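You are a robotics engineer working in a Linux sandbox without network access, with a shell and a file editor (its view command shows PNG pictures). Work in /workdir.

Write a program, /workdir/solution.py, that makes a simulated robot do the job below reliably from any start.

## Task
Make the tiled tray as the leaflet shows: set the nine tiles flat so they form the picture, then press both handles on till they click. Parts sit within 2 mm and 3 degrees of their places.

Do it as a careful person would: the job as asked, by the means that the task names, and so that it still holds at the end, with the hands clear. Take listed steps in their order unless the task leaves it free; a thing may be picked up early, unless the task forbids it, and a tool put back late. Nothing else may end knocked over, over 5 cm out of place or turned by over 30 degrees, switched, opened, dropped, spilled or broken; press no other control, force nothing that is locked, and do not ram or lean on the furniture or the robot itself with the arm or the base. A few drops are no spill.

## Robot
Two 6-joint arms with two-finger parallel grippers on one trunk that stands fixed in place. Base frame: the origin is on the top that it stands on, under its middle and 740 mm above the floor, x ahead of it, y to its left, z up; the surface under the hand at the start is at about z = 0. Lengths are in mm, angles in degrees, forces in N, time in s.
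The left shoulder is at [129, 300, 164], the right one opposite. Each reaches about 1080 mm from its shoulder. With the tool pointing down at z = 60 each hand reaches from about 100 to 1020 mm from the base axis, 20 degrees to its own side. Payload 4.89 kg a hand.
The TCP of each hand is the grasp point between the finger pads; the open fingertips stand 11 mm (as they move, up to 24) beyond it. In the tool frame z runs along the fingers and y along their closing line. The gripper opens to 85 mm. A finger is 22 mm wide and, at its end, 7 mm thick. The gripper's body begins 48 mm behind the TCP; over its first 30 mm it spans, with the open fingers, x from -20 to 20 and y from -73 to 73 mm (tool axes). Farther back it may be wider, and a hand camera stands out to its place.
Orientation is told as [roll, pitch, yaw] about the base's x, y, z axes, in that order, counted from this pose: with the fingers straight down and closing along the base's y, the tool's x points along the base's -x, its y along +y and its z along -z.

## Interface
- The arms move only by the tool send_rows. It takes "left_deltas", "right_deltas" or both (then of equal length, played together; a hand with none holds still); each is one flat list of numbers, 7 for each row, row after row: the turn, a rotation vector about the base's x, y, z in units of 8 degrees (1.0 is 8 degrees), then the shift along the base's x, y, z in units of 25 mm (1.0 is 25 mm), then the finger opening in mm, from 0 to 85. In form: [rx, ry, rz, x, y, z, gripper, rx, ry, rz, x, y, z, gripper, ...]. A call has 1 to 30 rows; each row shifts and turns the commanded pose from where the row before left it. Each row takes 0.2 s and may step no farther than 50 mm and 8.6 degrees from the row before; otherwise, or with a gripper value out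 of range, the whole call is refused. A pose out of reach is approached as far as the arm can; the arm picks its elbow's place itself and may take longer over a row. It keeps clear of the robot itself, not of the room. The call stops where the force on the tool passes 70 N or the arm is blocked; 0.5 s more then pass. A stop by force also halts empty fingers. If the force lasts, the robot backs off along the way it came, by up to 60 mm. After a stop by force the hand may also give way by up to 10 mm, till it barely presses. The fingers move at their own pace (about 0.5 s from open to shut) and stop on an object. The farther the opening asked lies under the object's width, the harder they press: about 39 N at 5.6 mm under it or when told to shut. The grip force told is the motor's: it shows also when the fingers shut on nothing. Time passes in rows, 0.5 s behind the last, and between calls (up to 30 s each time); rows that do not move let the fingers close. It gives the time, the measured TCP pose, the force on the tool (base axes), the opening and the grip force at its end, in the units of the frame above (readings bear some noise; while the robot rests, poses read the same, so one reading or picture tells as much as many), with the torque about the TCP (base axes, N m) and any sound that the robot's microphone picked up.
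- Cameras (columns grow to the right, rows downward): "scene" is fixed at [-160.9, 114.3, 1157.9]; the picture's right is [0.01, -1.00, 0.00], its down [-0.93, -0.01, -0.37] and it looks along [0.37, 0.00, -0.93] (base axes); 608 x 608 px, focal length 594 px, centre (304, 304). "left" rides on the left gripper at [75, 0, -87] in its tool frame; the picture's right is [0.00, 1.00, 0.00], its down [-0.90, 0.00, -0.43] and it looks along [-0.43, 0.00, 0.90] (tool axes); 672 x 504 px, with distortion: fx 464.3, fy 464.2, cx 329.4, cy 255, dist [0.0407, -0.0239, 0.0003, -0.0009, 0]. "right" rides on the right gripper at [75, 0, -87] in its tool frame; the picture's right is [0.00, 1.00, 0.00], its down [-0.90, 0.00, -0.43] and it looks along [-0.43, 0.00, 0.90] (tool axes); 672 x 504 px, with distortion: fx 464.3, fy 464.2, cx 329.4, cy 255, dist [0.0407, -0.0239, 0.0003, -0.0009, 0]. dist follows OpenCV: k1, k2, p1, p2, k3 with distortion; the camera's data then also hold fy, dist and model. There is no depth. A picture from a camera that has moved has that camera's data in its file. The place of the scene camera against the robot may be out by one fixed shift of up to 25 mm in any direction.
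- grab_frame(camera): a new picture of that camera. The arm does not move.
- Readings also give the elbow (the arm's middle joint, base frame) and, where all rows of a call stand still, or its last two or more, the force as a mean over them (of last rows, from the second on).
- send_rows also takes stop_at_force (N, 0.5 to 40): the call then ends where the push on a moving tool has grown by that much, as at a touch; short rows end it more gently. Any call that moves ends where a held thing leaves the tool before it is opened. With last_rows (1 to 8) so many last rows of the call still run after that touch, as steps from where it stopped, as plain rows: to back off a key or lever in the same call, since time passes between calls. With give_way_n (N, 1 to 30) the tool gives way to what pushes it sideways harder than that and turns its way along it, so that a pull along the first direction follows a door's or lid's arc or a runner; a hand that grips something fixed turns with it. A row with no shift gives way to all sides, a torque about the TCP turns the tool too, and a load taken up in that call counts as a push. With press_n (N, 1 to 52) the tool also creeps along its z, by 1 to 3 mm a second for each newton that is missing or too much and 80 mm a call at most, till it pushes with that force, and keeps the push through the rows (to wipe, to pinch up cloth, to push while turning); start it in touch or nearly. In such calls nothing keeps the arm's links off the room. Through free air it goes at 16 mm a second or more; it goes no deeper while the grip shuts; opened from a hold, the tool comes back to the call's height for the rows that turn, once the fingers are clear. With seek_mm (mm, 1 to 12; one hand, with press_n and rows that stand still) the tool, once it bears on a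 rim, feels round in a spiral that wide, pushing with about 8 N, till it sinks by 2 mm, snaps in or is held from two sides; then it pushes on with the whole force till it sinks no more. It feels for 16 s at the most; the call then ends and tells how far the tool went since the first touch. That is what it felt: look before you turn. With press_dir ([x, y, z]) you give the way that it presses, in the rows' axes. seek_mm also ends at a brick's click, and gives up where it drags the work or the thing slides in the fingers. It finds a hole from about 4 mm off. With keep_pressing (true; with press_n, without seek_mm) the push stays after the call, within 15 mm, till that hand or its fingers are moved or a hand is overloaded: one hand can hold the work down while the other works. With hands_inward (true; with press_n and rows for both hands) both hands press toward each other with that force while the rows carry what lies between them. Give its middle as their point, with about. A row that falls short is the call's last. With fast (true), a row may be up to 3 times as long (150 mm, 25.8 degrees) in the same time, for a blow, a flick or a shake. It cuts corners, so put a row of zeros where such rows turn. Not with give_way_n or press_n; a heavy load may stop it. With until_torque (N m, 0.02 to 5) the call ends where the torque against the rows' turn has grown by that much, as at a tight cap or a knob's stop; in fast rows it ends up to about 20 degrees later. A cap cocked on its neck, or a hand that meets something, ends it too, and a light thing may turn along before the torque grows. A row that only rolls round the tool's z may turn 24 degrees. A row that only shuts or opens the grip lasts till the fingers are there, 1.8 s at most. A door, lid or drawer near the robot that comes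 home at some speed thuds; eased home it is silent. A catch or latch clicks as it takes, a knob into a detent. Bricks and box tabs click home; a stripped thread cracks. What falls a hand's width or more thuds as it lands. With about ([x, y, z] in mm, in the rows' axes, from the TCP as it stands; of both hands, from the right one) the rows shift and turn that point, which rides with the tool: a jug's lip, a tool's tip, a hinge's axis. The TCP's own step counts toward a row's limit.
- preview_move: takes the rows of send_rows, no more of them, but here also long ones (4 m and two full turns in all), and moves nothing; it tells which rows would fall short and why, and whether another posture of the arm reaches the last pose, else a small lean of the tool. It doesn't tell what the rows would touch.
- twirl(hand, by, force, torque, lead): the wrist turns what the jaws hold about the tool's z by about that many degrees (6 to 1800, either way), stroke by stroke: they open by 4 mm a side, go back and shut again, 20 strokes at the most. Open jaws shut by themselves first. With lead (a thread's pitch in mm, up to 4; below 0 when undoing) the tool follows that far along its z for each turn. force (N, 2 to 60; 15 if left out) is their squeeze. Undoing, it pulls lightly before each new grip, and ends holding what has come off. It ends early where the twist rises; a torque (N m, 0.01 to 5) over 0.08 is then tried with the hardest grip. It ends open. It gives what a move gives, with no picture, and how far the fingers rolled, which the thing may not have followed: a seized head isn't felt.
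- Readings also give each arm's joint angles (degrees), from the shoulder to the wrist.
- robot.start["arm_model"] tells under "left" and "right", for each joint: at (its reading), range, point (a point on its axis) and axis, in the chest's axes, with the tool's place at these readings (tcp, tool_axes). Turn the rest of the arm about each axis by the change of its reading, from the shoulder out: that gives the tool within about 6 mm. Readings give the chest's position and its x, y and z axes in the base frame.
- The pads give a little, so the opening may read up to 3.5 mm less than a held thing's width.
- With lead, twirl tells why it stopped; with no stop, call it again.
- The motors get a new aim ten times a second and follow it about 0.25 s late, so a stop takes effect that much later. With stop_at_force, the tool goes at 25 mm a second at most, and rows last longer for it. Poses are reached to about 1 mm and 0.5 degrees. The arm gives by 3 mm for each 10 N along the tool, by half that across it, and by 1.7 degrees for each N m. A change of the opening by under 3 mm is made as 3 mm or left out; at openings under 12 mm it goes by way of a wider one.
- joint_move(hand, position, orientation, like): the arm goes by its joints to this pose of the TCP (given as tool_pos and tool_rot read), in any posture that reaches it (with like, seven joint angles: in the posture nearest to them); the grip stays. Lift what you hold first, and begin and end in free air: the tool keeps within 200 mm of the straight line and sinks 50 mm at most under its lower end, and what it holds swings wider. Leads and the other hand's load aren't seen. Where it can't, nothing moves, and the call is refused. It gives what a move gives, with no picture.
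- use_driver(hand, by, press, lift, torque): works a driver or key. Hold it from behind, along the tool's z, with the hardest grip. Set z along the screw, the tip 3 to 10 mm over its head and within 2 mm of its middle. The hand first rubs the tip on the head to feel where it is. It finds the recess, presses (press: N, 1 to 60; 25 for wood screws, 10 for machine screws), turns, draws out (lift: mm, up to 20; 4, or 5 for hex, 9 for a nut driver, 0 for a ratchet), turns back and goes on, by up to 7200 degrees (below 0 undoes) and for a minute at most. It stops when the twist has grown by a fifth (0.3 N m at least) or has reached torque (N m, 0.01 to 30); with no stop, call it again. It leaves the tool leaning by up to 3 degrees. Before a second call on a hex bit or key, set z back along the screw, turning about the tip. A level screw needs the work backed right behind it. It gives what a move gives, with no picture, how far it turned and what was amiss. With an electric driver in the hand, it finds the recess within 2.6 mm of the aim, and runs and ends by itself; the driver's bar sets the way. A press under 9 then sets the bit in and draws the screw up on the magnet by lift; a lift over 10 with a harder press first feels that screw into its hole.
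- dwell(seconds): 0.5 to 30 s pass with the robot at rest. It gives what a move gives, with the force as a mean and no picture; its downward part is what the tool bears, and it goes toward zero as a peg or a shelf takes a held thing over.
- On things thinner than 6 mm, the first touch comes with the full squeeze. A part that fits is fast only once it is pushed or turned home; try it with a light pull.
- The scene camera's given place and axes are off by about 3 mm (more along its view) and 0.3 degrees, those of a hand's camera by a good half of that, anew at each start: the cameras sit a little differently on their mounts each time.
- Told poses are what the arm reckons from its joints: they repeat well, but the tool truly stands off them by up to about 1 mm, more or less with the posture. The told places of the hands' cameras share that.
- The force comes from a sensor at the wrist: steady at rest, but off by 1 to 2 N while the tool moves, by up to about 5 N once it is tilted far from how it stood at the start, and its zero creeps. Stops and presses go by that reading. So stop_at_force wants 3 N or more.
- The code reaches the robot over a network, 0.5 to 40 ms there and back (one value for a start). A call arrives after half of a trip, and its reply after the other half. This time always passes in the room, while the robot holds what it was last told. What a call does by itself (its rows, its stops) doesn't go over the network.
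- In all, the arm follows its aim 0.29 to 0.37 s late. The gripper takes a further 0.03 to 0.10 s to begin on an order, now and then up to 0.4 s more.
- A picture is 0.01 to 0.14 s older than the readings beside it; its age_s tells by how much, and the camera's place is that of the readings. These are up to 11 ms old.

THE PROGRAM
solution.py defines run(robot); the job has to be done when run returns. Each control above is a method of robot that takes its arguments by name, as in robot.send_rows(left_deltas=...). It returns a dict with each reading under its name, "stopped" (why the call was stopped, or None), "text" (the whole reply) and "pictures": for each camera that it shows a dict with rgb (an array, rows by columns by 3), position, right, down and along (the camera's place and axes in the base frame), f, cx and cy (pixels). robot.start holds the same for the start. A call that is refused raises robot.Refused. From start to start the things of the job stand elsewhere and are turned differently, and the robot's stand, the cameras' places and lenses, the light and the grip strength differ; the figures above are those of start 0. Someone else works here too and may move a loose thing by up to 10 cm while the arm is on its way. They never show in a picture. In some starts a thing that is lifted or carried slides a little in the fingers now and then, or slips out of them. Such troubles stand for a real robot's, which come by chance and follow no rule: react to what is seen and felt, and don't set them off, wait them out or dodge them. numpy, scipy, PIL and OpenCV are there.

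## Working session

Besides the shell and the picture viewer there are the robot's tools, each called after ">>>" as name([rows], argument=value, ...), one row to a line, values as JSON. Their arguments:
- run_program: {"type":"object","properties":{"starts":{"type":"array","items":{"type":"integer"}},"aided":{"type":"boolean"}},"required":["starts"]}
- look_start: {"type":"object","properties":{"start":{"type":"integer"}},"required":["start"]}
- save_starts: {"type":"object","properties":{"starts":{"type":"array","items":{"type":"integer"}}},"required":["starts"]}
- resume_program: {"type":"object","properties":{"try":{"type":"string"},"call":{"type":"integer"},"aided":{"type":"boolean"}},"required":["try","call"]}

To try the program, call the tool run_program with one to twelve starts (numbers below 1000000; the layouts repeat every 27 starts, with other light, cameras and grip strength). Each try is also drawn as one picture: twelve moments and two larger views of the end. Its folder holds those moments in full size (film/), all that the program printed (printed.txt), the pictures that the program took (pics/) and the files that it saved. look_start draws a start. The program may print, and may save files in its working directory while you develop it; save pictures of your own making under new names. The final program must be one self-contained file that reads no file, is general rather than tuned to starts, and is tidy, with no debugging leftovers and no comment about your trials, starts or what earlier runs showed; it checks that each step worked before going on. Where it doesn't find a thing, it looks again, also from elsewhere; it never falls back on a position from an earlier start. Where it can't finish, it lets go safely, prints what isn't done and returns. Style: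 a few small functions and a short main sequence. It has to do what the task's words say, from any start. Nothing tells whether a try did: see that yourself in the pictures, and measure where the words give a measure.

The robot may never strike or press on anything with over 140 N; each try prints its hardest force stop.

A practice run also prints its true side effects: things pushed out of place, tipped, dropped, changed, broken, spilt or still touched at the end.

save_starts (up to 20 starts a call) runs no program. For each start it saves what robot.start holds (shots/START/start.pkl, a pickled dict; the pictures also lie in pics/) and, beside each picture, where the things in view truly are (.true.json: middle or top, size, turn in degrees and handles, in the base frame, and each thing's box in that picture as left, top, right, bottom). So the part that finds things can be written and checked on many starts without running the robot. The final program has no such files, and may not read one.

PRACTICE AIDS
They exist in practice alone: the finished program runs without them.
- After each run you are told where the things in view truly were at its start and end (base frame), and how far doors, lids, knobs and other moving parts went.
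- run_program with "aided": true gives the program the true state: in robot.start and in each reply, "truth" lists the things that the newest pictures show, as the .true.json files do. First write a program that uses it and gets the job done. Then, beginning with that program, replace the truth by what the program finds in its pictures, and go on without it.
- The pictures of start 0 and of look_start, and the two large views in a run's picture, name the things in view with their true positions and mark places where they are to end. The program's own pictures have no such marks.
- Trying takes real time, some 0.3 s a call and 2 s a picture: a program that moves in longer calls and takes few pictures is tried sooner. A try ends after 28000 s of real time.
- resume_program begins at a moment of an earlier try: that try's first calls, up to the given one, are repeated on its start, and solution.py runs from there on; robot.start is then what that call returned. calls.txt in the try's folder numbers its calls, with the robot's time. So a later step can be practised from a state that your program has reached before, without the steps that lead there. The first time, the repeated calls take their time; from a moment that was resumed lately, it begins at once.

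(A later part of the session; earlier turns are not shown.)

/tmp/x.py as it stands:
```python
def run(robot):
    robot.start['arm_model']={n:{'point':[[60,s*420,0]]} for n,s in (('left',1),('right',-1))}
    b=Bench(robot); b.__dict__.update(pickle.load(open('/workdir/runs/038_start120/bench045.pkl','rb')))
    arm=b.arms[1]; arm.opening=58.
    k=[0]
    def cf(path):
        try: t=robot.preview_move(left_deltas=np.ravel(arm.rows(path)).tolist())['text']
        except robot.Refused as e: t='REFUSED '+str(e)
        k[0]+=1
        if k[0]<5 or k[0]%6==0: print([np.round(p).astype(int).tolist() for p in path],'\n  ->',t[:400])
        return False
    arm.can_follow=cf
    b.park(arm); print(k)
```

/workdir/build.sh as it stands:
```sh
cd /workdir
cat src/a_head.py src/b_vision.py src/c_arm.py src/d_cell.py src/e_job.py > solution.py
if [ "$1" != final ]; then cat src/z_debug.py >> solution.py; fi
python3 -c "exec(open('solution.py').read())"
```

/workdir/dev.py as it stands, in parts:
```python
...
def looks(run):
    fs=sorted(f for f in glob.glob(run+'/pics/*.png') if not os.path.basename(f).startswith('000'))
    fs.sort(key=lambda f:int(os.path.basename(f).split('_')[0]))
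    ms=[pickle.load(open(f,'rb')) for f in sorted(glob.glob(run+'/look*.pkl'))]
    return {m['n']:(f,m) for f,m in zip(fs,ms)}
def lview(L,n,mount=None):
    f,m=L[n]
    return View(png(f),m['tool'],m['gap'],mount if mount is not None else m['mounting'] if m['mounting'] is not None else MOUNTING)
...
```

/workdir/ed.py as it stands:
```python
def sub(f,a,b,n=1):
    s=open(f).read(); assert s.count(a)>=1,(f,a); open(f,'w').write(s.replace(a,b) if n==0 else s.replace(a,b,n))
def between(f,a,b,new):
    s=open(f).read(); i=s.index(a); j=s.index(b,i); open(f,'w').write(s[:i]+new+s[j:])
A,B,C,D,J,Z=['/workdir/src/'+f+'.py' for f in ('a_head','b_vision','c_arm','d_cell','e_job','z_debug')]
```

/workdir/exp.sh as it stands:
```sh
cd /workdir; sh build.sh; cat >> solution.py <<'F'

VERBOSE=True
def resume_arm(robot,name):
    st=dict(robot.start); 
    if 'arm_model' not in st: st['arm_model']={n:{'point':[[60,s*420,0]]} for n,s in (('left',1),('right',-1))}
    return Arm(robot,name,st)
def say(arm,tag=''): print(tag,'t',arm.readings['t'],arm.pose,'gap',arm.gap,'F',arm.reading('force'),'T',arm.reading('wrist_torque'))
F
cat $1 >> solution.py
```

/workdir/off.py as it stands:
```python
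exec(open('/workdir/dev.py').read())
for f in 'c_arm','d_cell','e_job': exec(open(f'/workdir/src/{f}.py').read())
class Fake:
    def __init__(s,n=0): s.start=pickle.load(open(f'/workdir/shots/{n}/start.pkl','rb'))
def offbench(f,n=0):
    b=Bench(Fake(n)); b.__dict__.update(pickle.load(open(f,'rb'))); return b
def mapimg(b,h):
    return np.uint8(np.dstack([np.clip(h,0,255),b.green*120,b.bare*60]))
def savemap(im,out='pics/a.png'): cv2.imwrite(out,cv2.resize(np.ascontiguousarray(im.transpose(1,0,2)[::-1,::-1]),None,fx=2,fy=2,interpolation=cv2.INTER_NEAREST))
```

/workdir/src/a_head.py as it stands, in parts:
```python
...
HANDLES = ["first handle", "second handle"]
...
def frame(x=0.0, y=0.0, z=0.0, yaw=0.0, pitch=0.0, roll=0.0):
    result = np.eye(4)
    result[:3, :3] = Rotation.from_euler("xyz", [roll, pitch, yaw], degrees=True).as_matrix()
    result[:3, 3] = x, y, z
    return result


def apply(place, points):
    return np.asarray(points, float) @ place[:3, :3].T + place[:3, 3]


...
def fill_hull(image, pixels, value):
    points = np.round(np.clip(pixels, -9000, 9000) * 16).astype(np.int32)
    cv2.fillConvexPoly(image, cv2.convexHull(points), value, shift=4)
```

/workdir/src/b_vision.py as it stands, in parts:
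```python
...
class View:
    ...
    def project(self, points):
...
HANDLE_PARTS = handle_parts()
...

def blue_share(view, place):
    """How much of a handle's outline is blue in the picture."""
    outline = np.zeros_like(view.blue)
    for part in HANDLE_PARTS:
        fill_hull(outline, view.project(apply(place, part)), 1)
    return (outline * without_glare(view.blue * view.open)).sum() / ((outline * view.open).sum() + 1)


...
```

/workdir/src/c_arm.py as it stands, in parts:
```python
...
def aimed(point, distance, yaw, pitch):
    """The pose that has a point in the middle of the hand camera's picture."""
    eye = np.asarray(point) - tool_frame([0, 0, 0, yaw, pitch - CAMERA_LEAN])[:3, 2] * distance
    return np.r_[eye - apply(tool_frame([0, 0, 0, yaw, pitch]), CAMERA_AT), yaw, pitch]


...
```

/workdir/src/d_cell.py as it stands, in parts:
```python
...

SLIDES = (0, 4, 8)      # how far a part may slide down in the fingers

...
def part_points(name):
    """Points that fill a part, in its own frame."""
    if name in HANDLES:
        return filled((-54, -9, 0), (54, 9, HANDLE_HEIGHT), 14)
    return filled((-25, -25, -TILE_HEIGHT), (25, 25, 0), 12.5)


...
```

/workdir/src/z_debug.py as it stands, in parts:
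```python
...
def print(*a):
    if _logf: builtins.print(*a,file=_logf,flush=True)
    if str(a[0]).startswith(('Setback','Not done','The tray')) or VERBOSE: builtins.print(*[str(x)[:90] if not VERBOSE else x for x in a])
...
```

>>> run_program(starts=[120,121,122,123,124,125,126])

```text
start 120: the program ran to its end; ended at 757 s after 648 calls; force stops 0; side effects: none; picture: runs/041_start120/film.png
truly, at the start (base frame, mm): oak board middle [329.0, 193.0, 12.0], turned -93.0 degrees; flag tile middle [228.0, 418.0, 5.0], turned 26.0 degrees; swallow tile middle [444.0, 517.0, 5.0], turned 133.0 degrees; mainsail tile middle [108.0, 29.0, 5.0], turned 167.0 degrees; lighthouse tile middle [242.0, 574.0, 5.0], turned 102.0 degrees; hull tile middle [367.0, -148.0, 5.0], turned 81.0 degrees; wave tile middle [364.0, 382.0, 5.0], turned 36.0 degrees; tray handle middle [179.0, 506.0, 21.0], turned -76.0 degrees; tray handle middle [101.0, -83.0, 8.0], turned -8.0 degrees; felt pad box middle [642.0, -311.0, 55.0], turned -100.0 degrees; cork sheet box middle [642.0, -303.0, 20.0], turned -94.0 degrees; grout box middle [692.0, 657.0, 85.0], turned -86.0 degrees
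truly, at the end (base frame, mm): oak board middle [330.0, 193.0, 12.0], turned -93.0 degrees; sun tile middle [386.0, 244.0, 19.0], turned -93.0 degrees; flag tile middle [384.0, 190.0, 19.0], turned -93.0 degrees; swallow tile middle [381.0, 135.0, 19.0], turned -93.0 degrees; foresail tile middle [332.0, 247.0, 19.0], turned -93.0 degrees; mainsail tile middle [329.0, 192.0, 19.0], turned -93.0 degrees; lighthouse tile middle [327.0, 139.0, 19.0], turned -94.0 degrees; sardine tile middle [278.0, 250.0, 19.0], turned -93.0 degrees; hull tile middle [275.0, 195.0, 19.0], turned -93.0 degrees; wave tile middle [273.0, 141.0, 19.0], turned -93.0 degrees; tray handle middle [335.0, 300.0, 35.0], turned -93.0 degrees; tray handle middle [324.0, 86.0, 35.0], turned 87.0 degrees
Setback: the right arm fell short: out of its reach
The tray is made.

start 121: the program ran to its end; ended at 851 s after 601 calls; force stops 0; side effects: none; picture: runs/041_start121/film.png
truly, at the start (base frame, mm): oak board middle [340.0, 50.0, 12.0], turned -93.0 degrees; sun tile middle [127.0, -6.0, 5.0], turned -156.0 degrees; swallow tile middle [275.0, 291.0, 5.0], turned 29.0 degrees; foresail tile middle [123.0, -290.0, 5.0], turned -102.0 degrees; mainsail tile middle [56.0, 182.0, 5.0], turned 109.0 degrees; lighthouse tile middle [372.0, 265.0, 5.0], turned -10.0 degrees; sardine tile middle [335.0, -159.0, 5.0], turned 27.0 degrees; hull tile middle [45.0, -145.0, 5.0], turned -151.0 degrees; wave tile middle [110.0, 288.0, 5.0], turned 48.0 degrees; tray handle middle [420.0, 462.0, 8.0], turned 116.0 degrees; tray handle middle [318.0, -342.0, 8.0], turned -10.0 degrees; leaflet middle [591.0, 17.0, 133.0], turned -97.0 degrees; grout box middle [692.0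, 557.0, 85.0], turned -86.0 degrees
truly, at the end (base frame, mm): oak board middle [340.0, 50.0, 12.0], turned -94.0 degrees; sun tile middle [398.0, 100.0, 19.0], turned -93.0 degrees; flag tile middle [394.0, 47.0, 19.0], turned -94.0 degrees; swallow tile middle [391.0, -7.0, 19.0], turned -93.0 degrees; foresail tile middle [344.0, 104.0, 19.0], turned -93.0 degrees; mainsail tile middle [340.0, 50.0, 19.0], turned -94.0 degrees; lighthouse tile middle [337.0, -5.0, 19.0], turned -94.0 degrees; sardine tile middle [290.0, 107.0, 19.0], turned -94.0 degrees; hull tile middle [286.0, 54.0, 19.0], turned -94.0 degrees; wave tile middle [282.0, -1.0, 19.0], turned -93.0 degrees; tray handle middle [347.0, 157.0, 35.0], turned 87.0 degrees; tray handle middle [334.0, -57.0, 35.0], turned 86.0 degrees
Setback: the left arm fell short: stopped in row 4 (left hand): the held thing left the tool; the c
Setback: the first handle has turned in the fingers
Setback: the left arm fell short: stopped in row 5 (left hand): the held thing left the tool; the c
The tray is made.

start 122: the program ran to its end; ended at 644 s after 436 calls; force stops 0; side effects: none; picture: runs/041_start122/film.png
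truly, at the start (base frame, mm): oak board middle [233.0, -129.0, 12.0], turned 0.0 degrees; sun tile middle [265.0, -322.0, 5.0], turned -179.0 degrees; flag tile middle [457.0, 273.0, 5.0], turned -6.0 degrees; swallow tile middle [299.0, 45.0, 5.0], turned 51.0 degrees; foresail tile middle [139.0, -315.0, 5.0], turned 178.0 degrees; mainsail tile middle [203.0, 45.0, 5.0], turned -97.0 degrees; sardine tile middle [378.0, -431.0, 5.0], turned -117.0 degrees; hull tile middle [378.0, -348.0, 5.0], turned 11.0 degrees; wave tile middle [451.0, 4.0, 5.0], turned 75.0 degrees; tray handle middle [217.0, 212.0, 8.0], turned -161.0 degrees; tray handle middle [257.0, -544.0, 8.0], turned 56.0 degrees; leaflet middle [610.0, -148.0, 133.0], turned -88.0 degrees; grout box middle [692.0, 358.0, 85.0], turned -86.0 degrees; felt pad box middle [642.0, -610.0, 55.0], turned -100.0 degrees; cork sheet box middle [642.0, -602.0, 20.0], turned -94.0 degrees
truly, at the end (base frame, mm): oak board middle [234.0, -129.0, 12.0], turned 0.0 degrees; sun tile middle [288.0, -183.0, 19.0], turned -179.0 degrees; flag tile middle [234.0, -182.0, 19.0], turned -180.0 degrees; swallow tile middle [180.0, -183.0, 19.0], turned -180.0 degrees; foresail tile middle [288.0, -128.0, 19.0], turned -180.0 degrees; mainsail tile middle [233.0, -128.0, 19.0], turned -180.0 degrees; lighthouse tile middle [179.0, -129.0, 19.0], turned -180.0 degrees; sardine tile middle [288.0, -74.0, 19.0], turned -179.0 degrees; hull tile middle [233.0, -75.0, 19.0], turned -180.0 degrees; wave tile middle [179.0, -75.0, 19.0], turned -179.0 degrees; tray handle middle [127.0, -129.0, 35.0], turned 1.0 degrees
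The tray is made.

start 123: the program ran to its end; ended at 683 s after 432 calls; force stops 0; side effects: none; picture: runs/041_start123/film.png
truly, at the start (base frame, mm): oak board middle [297.0, -32.0, 12.0], turned -90.0 degrees; sun tile middle [85.0, -95.0, 5.0], turned 95.0 degrees; flag tile middle [251.0, 160.0, 5.0], turned -104.0 degrees; swallow tile middle [418.0, 357.0, 5.0], turned -43.0 degrees; foresail tile middle [74.0, -250.0, 5.0], turned -66.0 degrees; mainsail tile middle [430.0, 175.0, 5.0], turned 79.0 degrees; lighthouse tile middle [97.0, 82.0, 5.0], turned 155.0 degrees; sardine tile middle [406.0, -303.0, 5.0], turned 143.0 degrees; hull tile middle [290.0, -228.0, 5.0], turned 52.0 degrees; wave tile middle [454.0, -131.0, 5.0], turned -88.0 degrees; tray handle middle [160.0, 273.0, 8.0], turned -145.0 degrees; tray handle middle [273.0, -413.0, 8.0], turned -58.0 degrees; grout box middle [692.0, 457.0, 85.0], turned -86.0 degrees; leaflet middle [610.0, 50.0, 133.0], turned -91.0 degrees; felt pad box middle [642.0, -511.0, 55.0], turned -100.0 degrees; cork sheet box middle [642.0, -503.0, 20.0], turned -94.0 degrees
truly, at the end (base frame, mm): oak board middle [297.0, -32.0, 12.0], turned -90.0 degrees; sun tile middle [352.0, 22.0, 19.0], turned -90.0 degrees; flag tile middle [351.0, -32.0, 19.0], turned -90.0 degrees; swallow tile middle [351.0, -87.0, 19.0], turned -90.0 degrees; foresail tile middle [298.0, 22.0, 19.0], turned -90.0 degrees; mainsail tile middle [298.0, -33.0, 19.0], turned -90.0 degrees; lighthouse tile middle [298.0, -86.0, 19.0], turned -90.0 degrees; sardine tile middle [243.0, 21.0, 19.0], turned -90.0 degrees; hull tile middle [243.0, -32.0, 19.0], turned -90.0 degrees; wave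 tile middle [243.0, -87.0, 19.0], turned -90.0 degrees; tray handle middle [297.0, 75.0, 35.0], turned 90.0 degrees; tray handle middle [297.0, -139.0, 35.0], turned 90.0 degrees
Setback: the second handle isn't where it was
The tray is made.

start 124: the program ran to its end; ended at 996 s after 614 calls; force stops 0; side effects: none; picture: runs/041_start124/film.png
truly, at the start (base frame, mm): oak board middle [291.0, 59.0, 12.0], turned -89.0 degrees; sun tile middle [349.0, -147.0, 5.0], turned 153.0 degrees; flag tile middle [255.0, 368.0, 5.0], turned 102.0 degrees; swallow tile middle [296.0, 236.0, 5.0], turned 122.0 degrees; foresail tile middle [241.0, -186.0, 5.0], turned 15.0 degrees; mainsail tile middle [312.0, 459.0, 5.0], turned -173.0 degrees; lighthouse tile middle [148.0, 43.0, 5.0], turned -74.0 degrees; sardine tile middle [164.0, -311.0, 5.0], turned -106.0 degrees; hull tile middle [439.0, 47.0, 5.0], turned 158.0 degrees; wave tile middle [340.0, 320.0, 5.0], turned 98.0 degrees; tray handle middle [58.0, 278.0, 8.0], turned -155.0 degrees; tray handle middle [451.0, -264.0, 8.0], turned -51.0 degrees; leaflet middle [600.0, 85.0, 133.0], turned -90.0 degrees; grout box middle [692.0, 557.0, 85.0], turned -86.0 degrees
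truly, at the end (base frame, mm): oak board middle [291.0, 59.0, 12.0], turned -89.0 degrees; sun tile middle [344.0, 115.0, 19.0], turned -89.0 degrees; flag tile middle [345.0, 61.0, 19.0], turned -89.0 degrees; swallow tile middle [347.0, 7.0, 19.0], turned -89.0 degrees; foresail tile middle [291.0, 114.0, 19.0], turned -89.0 degrees; mainsail tile middle [291.0, 60.0, 19.0], turned -89.0 degrees; lighthouse tile middle [292.0, 5.0, 19.0], turned -89.0 degrees; sardine tile middle [236.0, 113.0, 19.0], turned -88.0 degrees; hull tile middle [238.0, 58.0, 19.0], turned -89.0 degrees; wave tile middle [238.0, 4.0, 19.0], turned -89.0 degrees; tray handle middle [289.0, 166.0, 35.0], turned 92.0 degrees; tray handle middle [294.0, -48.0, 35.0], turned 91.0 degrees
Setback: the left arm fell short: stopped in row 4 (left hand): the held thing left the tool; the c
Setback: the left arm fell short: stopped in row 4 (left hand): the held thing left the tool; the c
Setback: the first handle isn't where it was
Setback: the left arm fell short: stopped in row 14 (left hand): the held thing left the tool; the 
Setback: the second handle has moved in the fingers
The tray is made.

start 125: the program ran to its end; ended at 978 s after 533 calls; force stops 0; side effects: none; picture: runs/041_start125/film.png
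truly, at the start (base frame, mm): oak board middle [191.0, -79.0, 12.0], turned -88.0 degrees; sun tile middle [342.0, -373.0, 5.0], turned -32.0 degrees; flag tile middle [-14.0, 88.0, 5.0], turned 82.0 degrees; swallow tile middle [181.0, 105.0, 5.0], turned -63.0 degrees; mainsail tile middle [218.0, 229.0, 5.0], turned -16.0 degrees; lighthouse tile middle [83.0, 225.0, 5.0], turned 147.0 degrees; sardine tile middle [26.0, -115.0, 5.0], turned -69.0 degrees; hull tile middle [351.0, -158.0, 5.0], turned -176.0 degrees; wave tile middle [345.0, -13.0, 5.0], turned 76.0 degrees; tray handle middle [316.0, 218.0, 8.0], turned 137.0 degrees; tray handle middle [9.0, -288.0, 8.0], turned 171.0 degrees; grout box middle [592.0, 407.0, 85.0], turned -86.0 degrees; leaflet middle [507.0, -17.0, 133.0], turned -87.0 degrees
truly, at the end (base frame, mm): oak board middle [192.0, -79.0, 12.0], turned -88.0 degrees; sun tile middle [244.0, -23.0, 19.0], turned -88.0 degrees; flag tile middle [245.0, -78.0, 19.0], turned -88.0 degrees; swallow tile middle [247.0, -132.0, 19.0], turned -88.0 degrees; foresail tile middle [190.0, -25.0, 19.0], turned -88.0 degrees; mainsail tile middle [192.0, -79.0, 19.0], turned -88.0 degrees; lighthouse tile middle [194.0, -134.0, 19.0], turned -88.0 degrees; sardine tile middle [135.0, -27.0, 19.0], turned -87.0 degrees; hull tile middle [137.0, -81.0, 19.0], turned -88.0 degrees; wave tile middle [140.0, -136.0, 19.0], turned -88.0 degrees; tray handle middle [195.0, -186.0, 35.0], turned 92.0 degrees; tray handle middle [188.0, 28.0, 35.0], turned -88.0 degrees
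Setback: the right arm fell short: stopped in row 11 (right hand): the held thing left the tool; th
Setback: the second handle isn't where it was
The tray is made.

start 126: the program ran to its end; ended at 724 s after 449 calls; force stops 0; side effects: none; picture: runs/041_start126/film.png
truly, at the start (base frame, mm): oak board middle [211.0, -67.0, 12.0], turned 174.0 degrees; sun tile middle [16.0, -199.0, 5.0], turned 82.0 degrees; swallow tile middle [295.0, 332.0, 5.0], turned 78.0 degrees; foresail tile middle [172.0, -224.0, 5.0], turned -44.0 degrees; mainsail tile middle [178.0, 102.0, 5.0], turned -24.0 degrees; lighthouse tile middle [453.0, 240.0, 5.0], turned -57.0 degrees; sardine tile middle [230.0, -500.0, 5.0], turned 48.0 degrees; hull tile middle [442.0, -356.0, 5.0], turned -161.0 degrees; wave tile middle [315.0, 99.0, 5.0], turned 20.0 degrees; tray handle middle [206.0, 221.0, 8.0], turned 66.0 degrees; tray handle middle [157.0, -313.0, 21.0], turned -93.0 degrees; grout box middle [642.0, 457.0, 85.0], turned -86.0 degrees; leaflet middle [533.0, -58.0, 133.0], turned -108.0 degrees
truly, at the end (base frame, mm): oak board middle [211.0, -66.0, 12.0], turned 174.0 degrees; sun tile middle [162.0, -7.0, 19.0], turned -6.0 degrees; flag tile middle [216.0, -13.0, 19.0], turned -6.0 degrees; swallow tile middle [270.0, -18.0, 19.0], turned -6.0 degrees; foresail tile middle [158.0, -61.0, 19.0], turned -6.0 degrees; mainsail tile middle [211.0, -67.0, 19.0], turned -6.0 degrees; lighthouse tile middle [265.0, -72.0, 19.0], turned -6.0 degrees; sardine tile middle [152.0, -115.0, 19.0], turned -6.0 degrees; hull tile middle [205.0, -121.0, 19.0], turned -6.0 degrees; wave tile middle [260.0, -126.0, 19.0], turned -6.0 degrees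; tray handle middle [105.0, -56.0, 35.0], turned 174.0 degrees; tray handle middle [318.0, -77.0, 35.0], turned 174.0 degrees
The tray is made.
```

```bash
cd /workdir && for f in runs/038_start1{09,13,14,17} runs/041_start1{21,24,25}; do echo == $f; grep -E "^plan|left the tool; the commanded|SHARE|Setback: the (first|second)" $f/log.txt | grep -v "^Setback: the .* arm" | grep -B3 -E "!!|Setback" | grep -E "plan|!!|Setback|SHARE" | awk '/^plan/{p=$0;next} {if(p)print p; p=""; print}' | cut -c1-125; done; echo; grep -B6 -A3 "out of its reach" runs/041_start120/log.txt | cut -c1-150; grep -B8 "second handle has moved" runs/041_start124/log.txt | cut -c1-150
```

```text
== runs/038_start109
plan foresail: left pick [  80.67 -234.16   21.5    12.87    0.  ] put [266.57  54.08  35.5  -94.68   0.  ] previews 34 looks
   !! t 240.7 left [  80.4 -234.7   52.2   12.3   -0.2] gap 41.9 ['stopped in row 5 (left hand): the held thing left the tool
plan hull: left pick [125.51 -89.59  21.5  -72.42   0.  ] put [316.04  -3.91  35.5   -4.65   0.  ] previews 84 looks 53 t 521
   !! t 535.9 left [224.6 -57.5  56.3 -39.    0.1] gap 41.9 ['stopped in row 7 (left hand): the held thing left the tool; the
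== runs/038_start113
plan sardine: right pick [ 445.82 -279.38   21.5   -28.46    0.  ] put [247.1  -61.41  35.5    0.03   0.  ] previews 134 look
   !! t 370.4 right [ 360.4 -149.    56.3  -13.7   -0.3] gap 42.4 ['stopped in row 6 (right hand): the held thing left the to
== runs/038_start114
plan flag: right pick [140.27 257.16  21.5   89.65   0.  ] put [351.95 -32.21  35.5  -89.88   0.  ] previews 54 looks 23 t 21
   !! t 267.3 right [230.2 177.8  54.1  33.6   0.2] gap 42.0 ['stopped in row 9 (right hand): the held thing left the tool; t
== runs/038_start117
plan flag: right pick [161.19 160.95  21.5  112.46   0.  ] put [364.6   78.21  35.5  -89.79   0.  ] previews 35 looks 24 t 20
   !! t 249.1 right [161.8 161.6  51.8 113.3   0.1] gap 42.1 ['stopped in row 1 (right hand): the held thing left the tool; t
== runs/041_start121
plan sun: left pick [126.74  -7.46  21.5  -66.09   0.  ] put [398.28  96.57  35.5   -3.     0.  ] previews 12 looks 8 t 77.1 
   !! t 120.8 left [126.7  -6.   51.2 -66.2  -0.1] gap 42.0 ['stopped in row 4 (left hand): the held thing left the tool; the
  SHARE 0.67
  SHARE 0.68
  SHARE 0.68
Setback: the first handle has turned in the fingers
  SHARE 0.96
  SHARE 0.98
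plan second handle: left pick [455.94 480.12  28.6  -64.56 -24.  ] put [303.17 328.51  20.1   77.88  70.  ] previews 190 look
   !! t 742.8 left [452.6  490.6   56.1  -64.42 -24.  ] gap 10.0 ['stopped in row 5 (left hand): the held thing left the tool
== runs/041_start124
plan lighthouse: left pick [146.69  40.85  21.5   15.92   0.  ] put [291.73   5.3   35.5    1.71   0.  ] previews 49 looks 35
   !! t 333.1 left [147.7  44.1  51.2  16.4   0.1] gap 42.1 ['stopped in row 4 (left hand): the held thing left the tool; the
plan wave: left pick [337.62 319.7   21.5    8.04   0.  ] put [ 238.07    3.87   35.5  -178.25    0.  ] previews 89 looks 47 
   !! t 458.4 left [339.1 319.6  51.3   8.   -0.3] gap 42.1 ['stopped in row 4 (left hand): the held thing left the tool; the
  SHARE 0.87
  SHARE 0.75
  SHARE 0.63
   !! t 585.4 right [ 299.5  -215.1    34.2    83.87   69.8 ] gap 10.1 ['stopped in row 6 (right hand): the held thing left t
plan first handle: left pick [ 340.   -240.     45.46   -5.99    0.  ] put [293.77 -47.18  59.46   1.73   0.  ] previews 112 
Setback: the first handle isn't where it was
  SHARE 0.94
  SHARE 0.83
  SHARE 0.71
   !! t 810.9 left [ 110.    -81.6    49.   -104.76   35.1 ] gap 8.6 ['stopped in row 14 (left hand): the held thing left the
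  SHARE 0.94
  SHARE 0.96
  SHARE 0.96
Setback: the second handle has moved in the fingers
== runs/041_start125
plan hull: right pick [ 346.98 -160.19   21.5     3.68    0.  ] put [136.72 -81.32  35.5   91.98   0.  ] previews 84 looks 61
   !! t 597.6 right [192.5 -91.2  58.6  69.9  -0.2] gap 41.2 ['stopped in row 11 (right hand): the held thing left the tool; 
  SHARE 0.80
  SHARE 0.70
plan second handle: right pick [190.   150.    45.46 127.28   0.  ] put [ 187.81   27.72   59.46 -177.97    0.  ] previews 12
Setback: the second handle isn't where it was

    fit swallow look 21 [ 0.45 -1.21  0.   -0.24  0.    0.  ] 0.97
plan flag: right pick [226.72 410.79  21.5  116.35   0.  ] put [383.93 189.87  35.5   -2.58   0.  ] previews 40 looks 21 t 199.1 cpu 52
calibrated right [-2.4   0.18 -4.35 -0.16  0.26  0.16] board [329.46 192.8    0.   -93.02   0.     0.  ]
  board by right [329.65 192.83   0.   -92.96   0.     0.  ] look 28
    fit flag look 29 [ 4.34  6.54  0.   -0.1   0.    0.  ] 0.97
  FEEL pick_up True [-0.2   0.22  3.2   0.05 -0.3 ] [-0.1 -0.3 -0.1]
Setback: the right arm fell short: out of its reach
  FEEL put_back True [ 0.2 -0.3 21.8  0.  -0.1] [0.3 0.2 0. ]
    handles look 30 [(array([179.47, 506.47,   0.  ,  13.86,   0.  ,   0.  ]), 0.97)]
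survey: looks 30 board [329.65 192.83   0.   -92.96   0.     0.  ] missing []
    fit second handle look 84 [ 0.33 -1.35  0.    0.55  0.    0.  ] 0.98
  FEEL pick_up False [ 0.19  0.11 -0.26  0.27  0.  ] [ 0.5 -1.2 -0.2]
  SHARE 0.94
  SHARE 0.96
  SHARE 0.96
  picked second handle gap 14.0 dz [ 0.01 -0.   -0.36]
  aim board [ 0.67  0.3  -0.14] held [  0.01  -0.    45.1   -0.     0.   180.  ]
  FEEL find_pegs True [-0.29 -0.29  8.4  -0.29  0.  ] [-0.2 -0.9  1. ]
Setback: the second handle has moved in the fingers
```

```bash
cd /workdir && python3 - <<'EOF'
import glob,re
for f in sorted(glob.glob('runs/038_*/log.txt')+glob.glob('runs/041_*/log.txt')):
    v=[float(x) for x in re.findall(r'SHARE ([\d.]+)',open(f).read())]
    print(f[5:17],[max(v[i:i+3]) for i in range(0,len(v),3)])
EOF
grep -B7 -A12 "has turned" runs/041_start121/log.txt | grep -vE "fit (sun|flag|swallow|fore|main|light|sard|hull|wave)" | cut -c1-160
```

```text
038_start109 [0.9, 0.97, 0.94, 0.95]
038_start110 [0.94, 0.94, 0.97, 0.99]
038_start111 [0.96, 0.96, 0.96, 0.98]
038_start112 [0.92, 0.96, 0.94, 0.98]
038_start113 [0.94, 0.98, 0.88, 0.96]
038_start114 [0.94, 0.95, 0.93, 0.97]
038_start115 [0.98, 0.94, 0.97, 0.94, 0.98]
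038_start116 [0.94, 0.98, 0.96, 0.97]
038_start117 [0.98, 0.96, 0.97, 0.96, 0.98]
038_start118 [0.93, 0.94, 0.87, 0.97]
038_start119 [0.95, 0.98, 0.95, 0.99]
038_start120 []
041_start120 [0.96, 0.98, 0.98, 0.98]
041_start121 [0.97, 0.68, 0.98, 0.95, 0.96]
041_start122 [0.89, 0.95, 0.92, 0.98]
041_start123 [0.92, 0.96, 0.94, 0.98]
041_start124 [0.87, 0.84, 0.97, 0.99, 0.94, 0.96, 0.93, 0.96, 0.96]
041_start125 [0.93, 0.95, 0.92, 0.97]
041_start126 [0.96, 0.85, 0.96]
plan first handle: right pick [ 130.   -120.     45.46  126.64    0.  ] put [332.96 -56.07  59.46  -3.91   0.  ] previews 177 looks 60 t 632.4 cpu 62
    fit first handle look 61 [0.53 0.95 0.   1.62 0.   0.  ] 0.98
  FEEL pick_up False [ 0.18  0.04 -0.46  0.24  0.  ] [-0.1 -0.2  0.6]
  SHARE 0.67
  SHARE 0.68
  SHARE 0.68
Setback: the first handle has turned in the fingers
  FEEL put_back True [ 0.4  0.3 45.9  0.   0. ] [-0.3  0.3  0.7]
    handles look 63 [(array([ 130.31, -119.85,    0.  ,  127.58,    0.  ,    0.  ]), 0.98)]
survey: looks 63 board [340.25  50.68   0.   -93.91   0.     0.  ] missing []
   second handle [ 427.23  442.71    9.91 -154.56   -0.     94.  ]
   first handle [ 130.31 -119.85    0.    127.58    0.      0.  ]
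  board by right [340.02  50.75   0.   -93.95   0.     0.  ] look 64
```

```bash
cd /workdir && cat > /tmp/t.py <<'EOF'
exec(open('/workdir/off.py').read())
L=looks('runs/041_start121')
ims=[]
for n in (62,66):
    v=lview(L,n); m=L[n][1]; print(m['load'] and m['load'][0])
    im=np.clip(v.rgb[...,::-1],0,255).astype(np.uint8).copy()
    place=m['tool']@np.linalg.inv(m['load'][1])
    o=np.zeros(v.blue.shape,np.uint8)
    for part in HANDLE_PARTS: fill_hull(o,v.project(apply(place,part)),255)
    im[cv2.Canny(o,50,100)>0]=(0,0,255); im[cv2.Canny(np.uint8(v.open*255),50,100)>0]=(0,255,255)
    ims.append(im)
cv2.imwrite('pics/a.png',np.hstack(ims))
EOF
python3 /tmp/t.py
```

```text
first handle
first handle
```

View /workdir/pics/a.png

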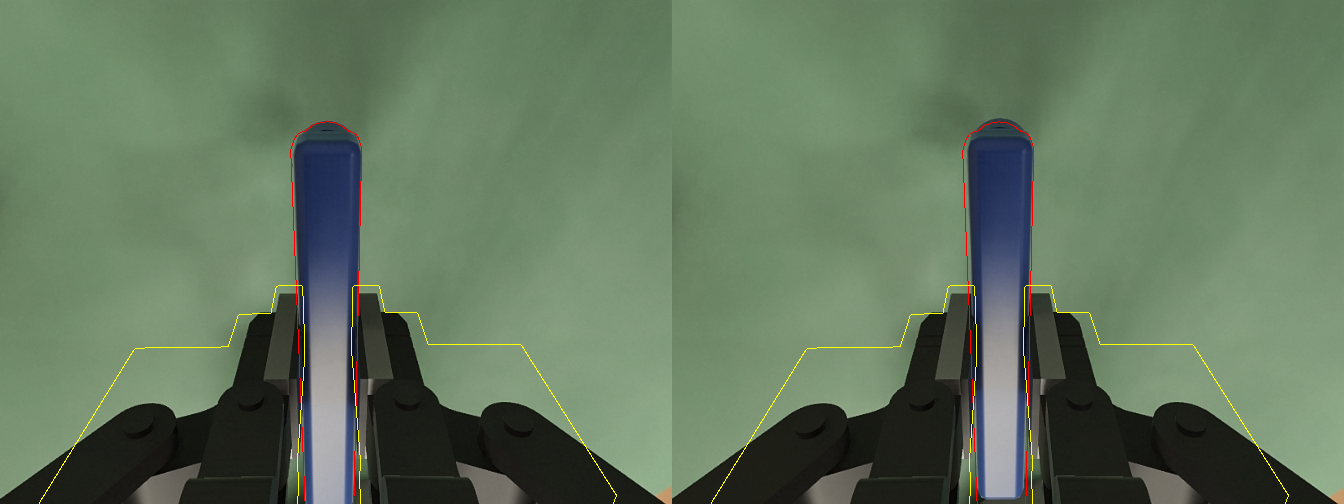

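```bash
cd /workdir && cat > /tmp/e.py <<'EOF'
exec(open('/workdir/ed.py').read())
between(B,'def blue_share(','NAVY =','''def filled_share(view, place):
    """How much of a handle's outline hides the table and the board in the picture."""
    outline = np.zeros_like(view.blue)
    for part in HANDLE_PARTS:
        fill_hull(outline, view.project(apply(place, part)), 1)
    outline *= view.open
    return (outline * (1 - view.green - view.wood)).sum() / (outline.sum() + 1)


''')
sub(J,'blue_share','filled_share',0); sub(Z,'blue_share','filled_share',0)
EOF
cp src/b_vision.py /tmp/b_old.py; python3 /tmp/e.py; cat > /tmp/t.py <<'EOF'
exec(open('/workdir/off.py').read())
s=open('/tmp/b_old.py').read(); exec(s[s.index('def blue_share'):s.index('NAVY =')])
res=[]
for r in sorted(glob.glob('runs/02[6-9]_*')+glob.glob('runs/03[0-48]_*')+glob.glob('runs/041_*')):
    try: L=looks(r)
    except Exception as e: continue
    prev=None
    for n,(f,m) in L.items():
        if m['load'] and m['load'][0] in HANDLES and not prev and m['arm'] in f:
            v=lview(L,n); place=m['tool']@np.linalg.inv(m['load'][1])
            res.append((r[5:],n,*[round(float(max(fn(v,frame(z=-k)@place) for k in SLIDES)),2) for fn in (blue_share,filled_share)]))
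        prev=m['load']
print(len(res)); print(sorted(res,key=lambda x:x[2])[:14]); print(sorted(res,key=lambda x:x[3])[:14])
EOF
python3 /tmp/t.py
```

```text
190
[('034_start108', 114, 0.67, 0.71), ('041_start121', 62, 0.68, 0.99), ('034_start108', 121, 0.69, 0.88), ('034_start108', 86, 0.8, 0.93), ('033_start108', 109, 0.84, 0.95), ('041_start124', 65, 0.84, 0.97), ('041_start126', 61, 0.85, 0.96), ('038_start118', 62, 0.87, 0.97), ('041_start124', 59, 0.87, 0.94), ('038_start113', 70, 0.88, 0.95), ('041_start122', 53, 0.89, 0.97), ('029_start20', 60, 0.9, 0.91), ('032_start108', 27, 0.9, 0.94), ('038_start109', 62, 0.9, 0.94)]
[('034_start108', 114, 0.67, 0.71), ('034_start108', 121, 0.69, 0.88), ('029_start20', 60, 0.9, 0.91), ('034_start108', 86, 0.8, 0.93), ('032_start108', 27, 0.9, 0.94), ('034_start108', 135, 0.94, 0.94), ('038_start109', 62, 0.9, 0.94), ('038_start115', 64, 0.94, 0.94), ('041_start124', 59, 0.87, 0.94), ('029_start17', 73, 0.93, 0.95), ('029_start19', 91, 0.95, 0.95), ('030_start102', 56, 0.94, 0.95), ('030_start105', 73, 0.91, 0.95), ('030_start106', 63, 0.93, 0.95)]
```

```bash
cd /workdir && python3 -c "
exec(open('/workdir/ed.py').read())
sub(J,'for slid in SLIDES) < 0.7:','for slid in SLIDES) < 0.8:')" && cat x6.py && (echo "SEED=21; DROPS=8"; cat x6.py) > /tmp/x.py; sh exp.sh /tmp/x.py
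```

```text
VERBOSE=False
ATTEMPTS=25
_rng=np.random.default_rng(SEED); _drops=[0]
_run=run
def run(robot):
    if 'arm_model' not in robot.start: robot.start['arm_model']={n:{'point':[[60,s*420,0]]} for n,s in (('left',1),('right',-1))}
    _run(robot)
_survey=Bench.survey
def _s(b):
    first=b.board is None and not b.fitted
    _survey(b)
    if first:
        for n in CELLS:
            if n in b.loose and near(b.loose[n],b.board@pocket(n),12,10): del b.loose[n]; b.fitted[n]=pocket(n)
        print('assumed fitted',list(b.fitted))
Bench.survey=_s
_aim2=take_aim
def take_aim(bench,arm,seat):
    if arm.load.name in HANDLES and _drops[0]<DROPS:
        _drops[0]+=1
        x,y,z,yaw=_rng.uniform([-125,-100,39,-40],[125,100,60,40])
        if _rng.random()<.4: x,y,yaw=seat[0,3]+_rng.normal()*8,_rng.normal()*8,_rng.normal()*8; z=39
        goal=bench.board@frame(x,y,z,yaw_of(seat)+yaw)
        bench.travel(arm,[hand_pose(goal@arm.load.held)])
        print('Setback: DROP',_drops[0],show(np.linalg.inv(bench.board)@arm.carried),'look',_count['look'])
        t=arm.opening; arm.opening=60.; arm.send([[0,0,0,*(_rng.normal(size=2)*.3),0,60.]]*3); arm.grip(t)
        raise Setback('slipped out')
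    return _aim2(bench,arm,seat)
_advance=advance
def advance(bench,name):
    if bench.board is None and not bench.fitted: return bench.survey()
    return _advance(bench,name)
_adv2=advance; _t0=[None]
def advance(bench,name):
    t=max(a.readings['t'] for a in bench.arms)
    if _t0[0] is None: _t0[0]=t
    if t-_t0[0]>1300: raise SystemExit('time limit')
    return _adv2(bench,name)
next_part=lambda b,a: next((n for n in PARTS if n not in b.fitted),None)
ATTEMPTS=40
```

>>> resume_program(try="030_start108", call=342)

```text
start 108: the program ran to its end; ended at 1473 s after 635 calls; force stops 0; side effects: none; picture: runs/042_start108/film.png
truly, at the start (base frame, mm): oak board middle [337.0, -23.0, 12.0], turned 179.0 degrees; sun tile middle [260.0, -336.0, 5.0], turned -121.0 degrees; flag tile middle [441.0, 246.0, 5.0], turned 43.0 degrees; swallow tile middle [313.0, 134.0, 5.0], turned 76.0 degrees; foresail tile middle [122.0, -108.0, 5.0], turned 29.0 degrees; mainsail tile middle [147.0, 169.0, 5.0], turned 3.0 degrees; lighthouse tile middle [157.0, 70.0, 5.0], turned -75.0 degrees; sardine tile middle [277.0, -188.0, 5.0], turned 95.0 degrees; hull tile middle [264.0, -478.0, 5.0], turned -86.0 degrees; tray handle middle [322.0, 303.0, 8.0], turned -66.0 degrees; tray handle middle [172.0, -326.0, 8.0], turned -1.0 degrees; grout box middle [692.0, 457.0, 85.0], turned -86.0 degrees; leaflet middle [605.0, -83.0, 133.0], turned -81.0 degrees
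truly, at the end (base frame, mm): oak board middle [337.0, -23.0, 12.0], turned 179.0 degrees; sun tile middle [390.0, -78.0, 19.0], turned 179.0 degrees; flag tile middle [336.0, -77.0, 19.0], turned 179.0 degrees; swallow tile middle [282.0, -77.0, 19.0], turned 179.0 degrees; foresail tile middle [390.0, -25.0, 19.0], turned 179.0 degrees; mainsail tile middle [337.0, -23.0, 19.0], turned 179.0 degrees; lighthouse tile middle [283.0, -22.0, 19.0], turned 179.0 degrees; sardine tile middle [392.0, 30.0, 19.0], turned 179.0 degrees; hull tile middle [338.0, 31.0, 19.0], turned 179.0 degrees; wave tile middle [283.0, 32.0, 19.0], turned 179.0 degrees; tray handle middle [444.0, -25.0, 35.0], turned -1.0 degrees; tray handle middle [230.0, -21.0, 35.0], turned 179.0 degrees
Setback: the left arm fell short: stopped in row 8 (left hand): the held thing left the tool; the c
Setback: DROP 1 [69.5  21.29 53.8  57.27  0.1   0.3 ] look 24
Setback: slipped out
Setback: the first handle isn't where it was
Setback: DROP 2 [-97.41  92.11  53.    65.85   0.     0.3 ] look 34
Setback: slipped out
Setback: DROP 3 [88.77 39.82 44.1  64.72 -0.1  -0.1 ] look 41
Setback: slipped out
Setback: DROP 4 [ 38.98 -11.97  39.1   70.6   -0.3   -0.1 ] look 51
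Setback: slipped out
Setback: DROP 5 [-17.18 -61.94  55.9   65.44  -0.2   -0.1 ] look 55
Setback: slipped out
Setback: DROP 6 [107.79   7.75  38.9   87.42  -0.3    0.  ] look 65
Setback: slipped out
Setback: DROP 7 [104.97  10.92  39.6  101.15   0.     0.  ] look 75
Setback: slipped out
Setback: DROP 8 [101.26   0.6   39.6   84.64   0.1    0.1 ] look 82
Setback: slipped out
The tray is made.
```

```bash
cd /workdir && sh build.sh final && awk 'length>120 {print FILENAME":"FNR": "$0}' src/[a-e]_*.py; python3 - <<'EOF'
import ast,re
s=open('/workdir/solution.py').read(); t=ast.parse(s)
names=[n.name for n in ast.walk(t) if isinstance(n,(ast.FunctionDef,ast.ClassDef))]+[x.id for n in t.body if isinstance(n,ast.Assign) for y in n.targets for x in ast.walk(y) if isinstance(x,ast.Name)]
print('unused',[n for n in names if len(re.findall(r'\b'+n+r'\b',s))<2])
print(len([n for n in ast.walk(t) if isinstance(n,ast.FunctionDef)]), sorted([(n.end_lineno-n.lineno+1,n.name) for n in ast.walk(t) if isinstance(n,ast.FunctionDef)])[-6:])
print([i+1 for i,l in enumerate(s.split('\n')) if l.startswith(('def ','class ','# -----')) and s.split('\n')[i-1]!='' ], s.count('\n\n\n\n'))
EOF
```

```text
src/b_vision.py:132:     fish = np.array([(-67.6, 0), (-64.5, 2.5), (-60, 4.2), (-55, 4.6), (-48, 3.5), (-38.5, 0.6), (-32.8, 4.6), (-35.2, 0)])
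src/d_cell.py:74:         return {**self.loose, **{name: self.board @ seat for name, seat in self.fitted.items() if self.board is not None}}
src/d_cell.py:244:         for distance, turn, pitch in (300, 0, 25), (290, 95, 25), (210, 140, 0), (210, 0, 5), (210, -140, 0), (290, -95, 25):
src/d_cell.py:245:             poses = [aimed(centre, distance + more, heading + turn * part, pitch) for more in (0, 60) for part in (1, 0.6)]
src/d_cell.py:271:         points = [apply(np.linalg.inv(self.board @ seat) @ place, part_points(name)) for name, place in self.loose.items()]
unused []
172 [(23, 'fit_mounting'), (23, 'set_down'), (24, 'fit_handle'), (25, 'find_pegs'), (28, 'pick_up'), (55, 'draw_picture')]
[] 0
```

```bash
cd /workdir && cat > /tmp/e.py <<'EOF'
exec(open('/workdir/ed.py').read())
sub(B,"(-48, 3.5), (-38.5, 0.6), (-32.8, 4.6), (-35.2, 0)])","(-48, 3.5), (-38.5, 0.6),\n                     (-32.8, 4.6), (-35.2, 0)])")
sub(D,'''        return {**self.loose, **{name: self.board @ seat for name, seat in self.fitted.items() if self.board is not None}}
''','''        seats = {} if self.board is None else self.fitted
        return {**self.loose, **{name: self.board @ seat for name, seat in seats.items()}}
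''')
sub(D,'''        for distance, turn, pitch in (300, 0, 25), (290, 95, 25), (210, 140, 0), (210, 0, 5), (210, -140, 0), (290, -95, 25):
            poses = [aimed(centre, distance + more, heading + turn * part, pitch) for more in (0, 60) for part in (1, 0.6)]
''','''        for distance, turn, pitch in BOARD_VIEWS:
            poses = [aimed(centre, distance + more, heading + turn * part, pitch)
                     for more, part in itertools.product((0, 60), (1, 0.6))]
''')
sub(D,'''SLIDES = (0''','''# Distances, turns and pitches of the hand for the views that calibrate its camera.
BOARD_VIEWS = [(300, 0, 25), (290, 95, 25), (210, 140, 0), (210, 0, 5), (210, -140, 0), (290, -95, 25)]

SLIDES = (0''')
sub(D,'''        points = [apply(np.linalg.inv(self.board @ seat) @ place, part_points(name)) for name, place in self.loose.items()]
''','''        into_seat = np.linalg.inv(self.board @ seat)
        points = [apply(into_seat @ place, part_points(name)) for name, place in self.loose.items()]
''')
EOF
python3 /tmp/e.py; sh build.sh; cp -r src src_bak_043
```

```text
(no output)
```

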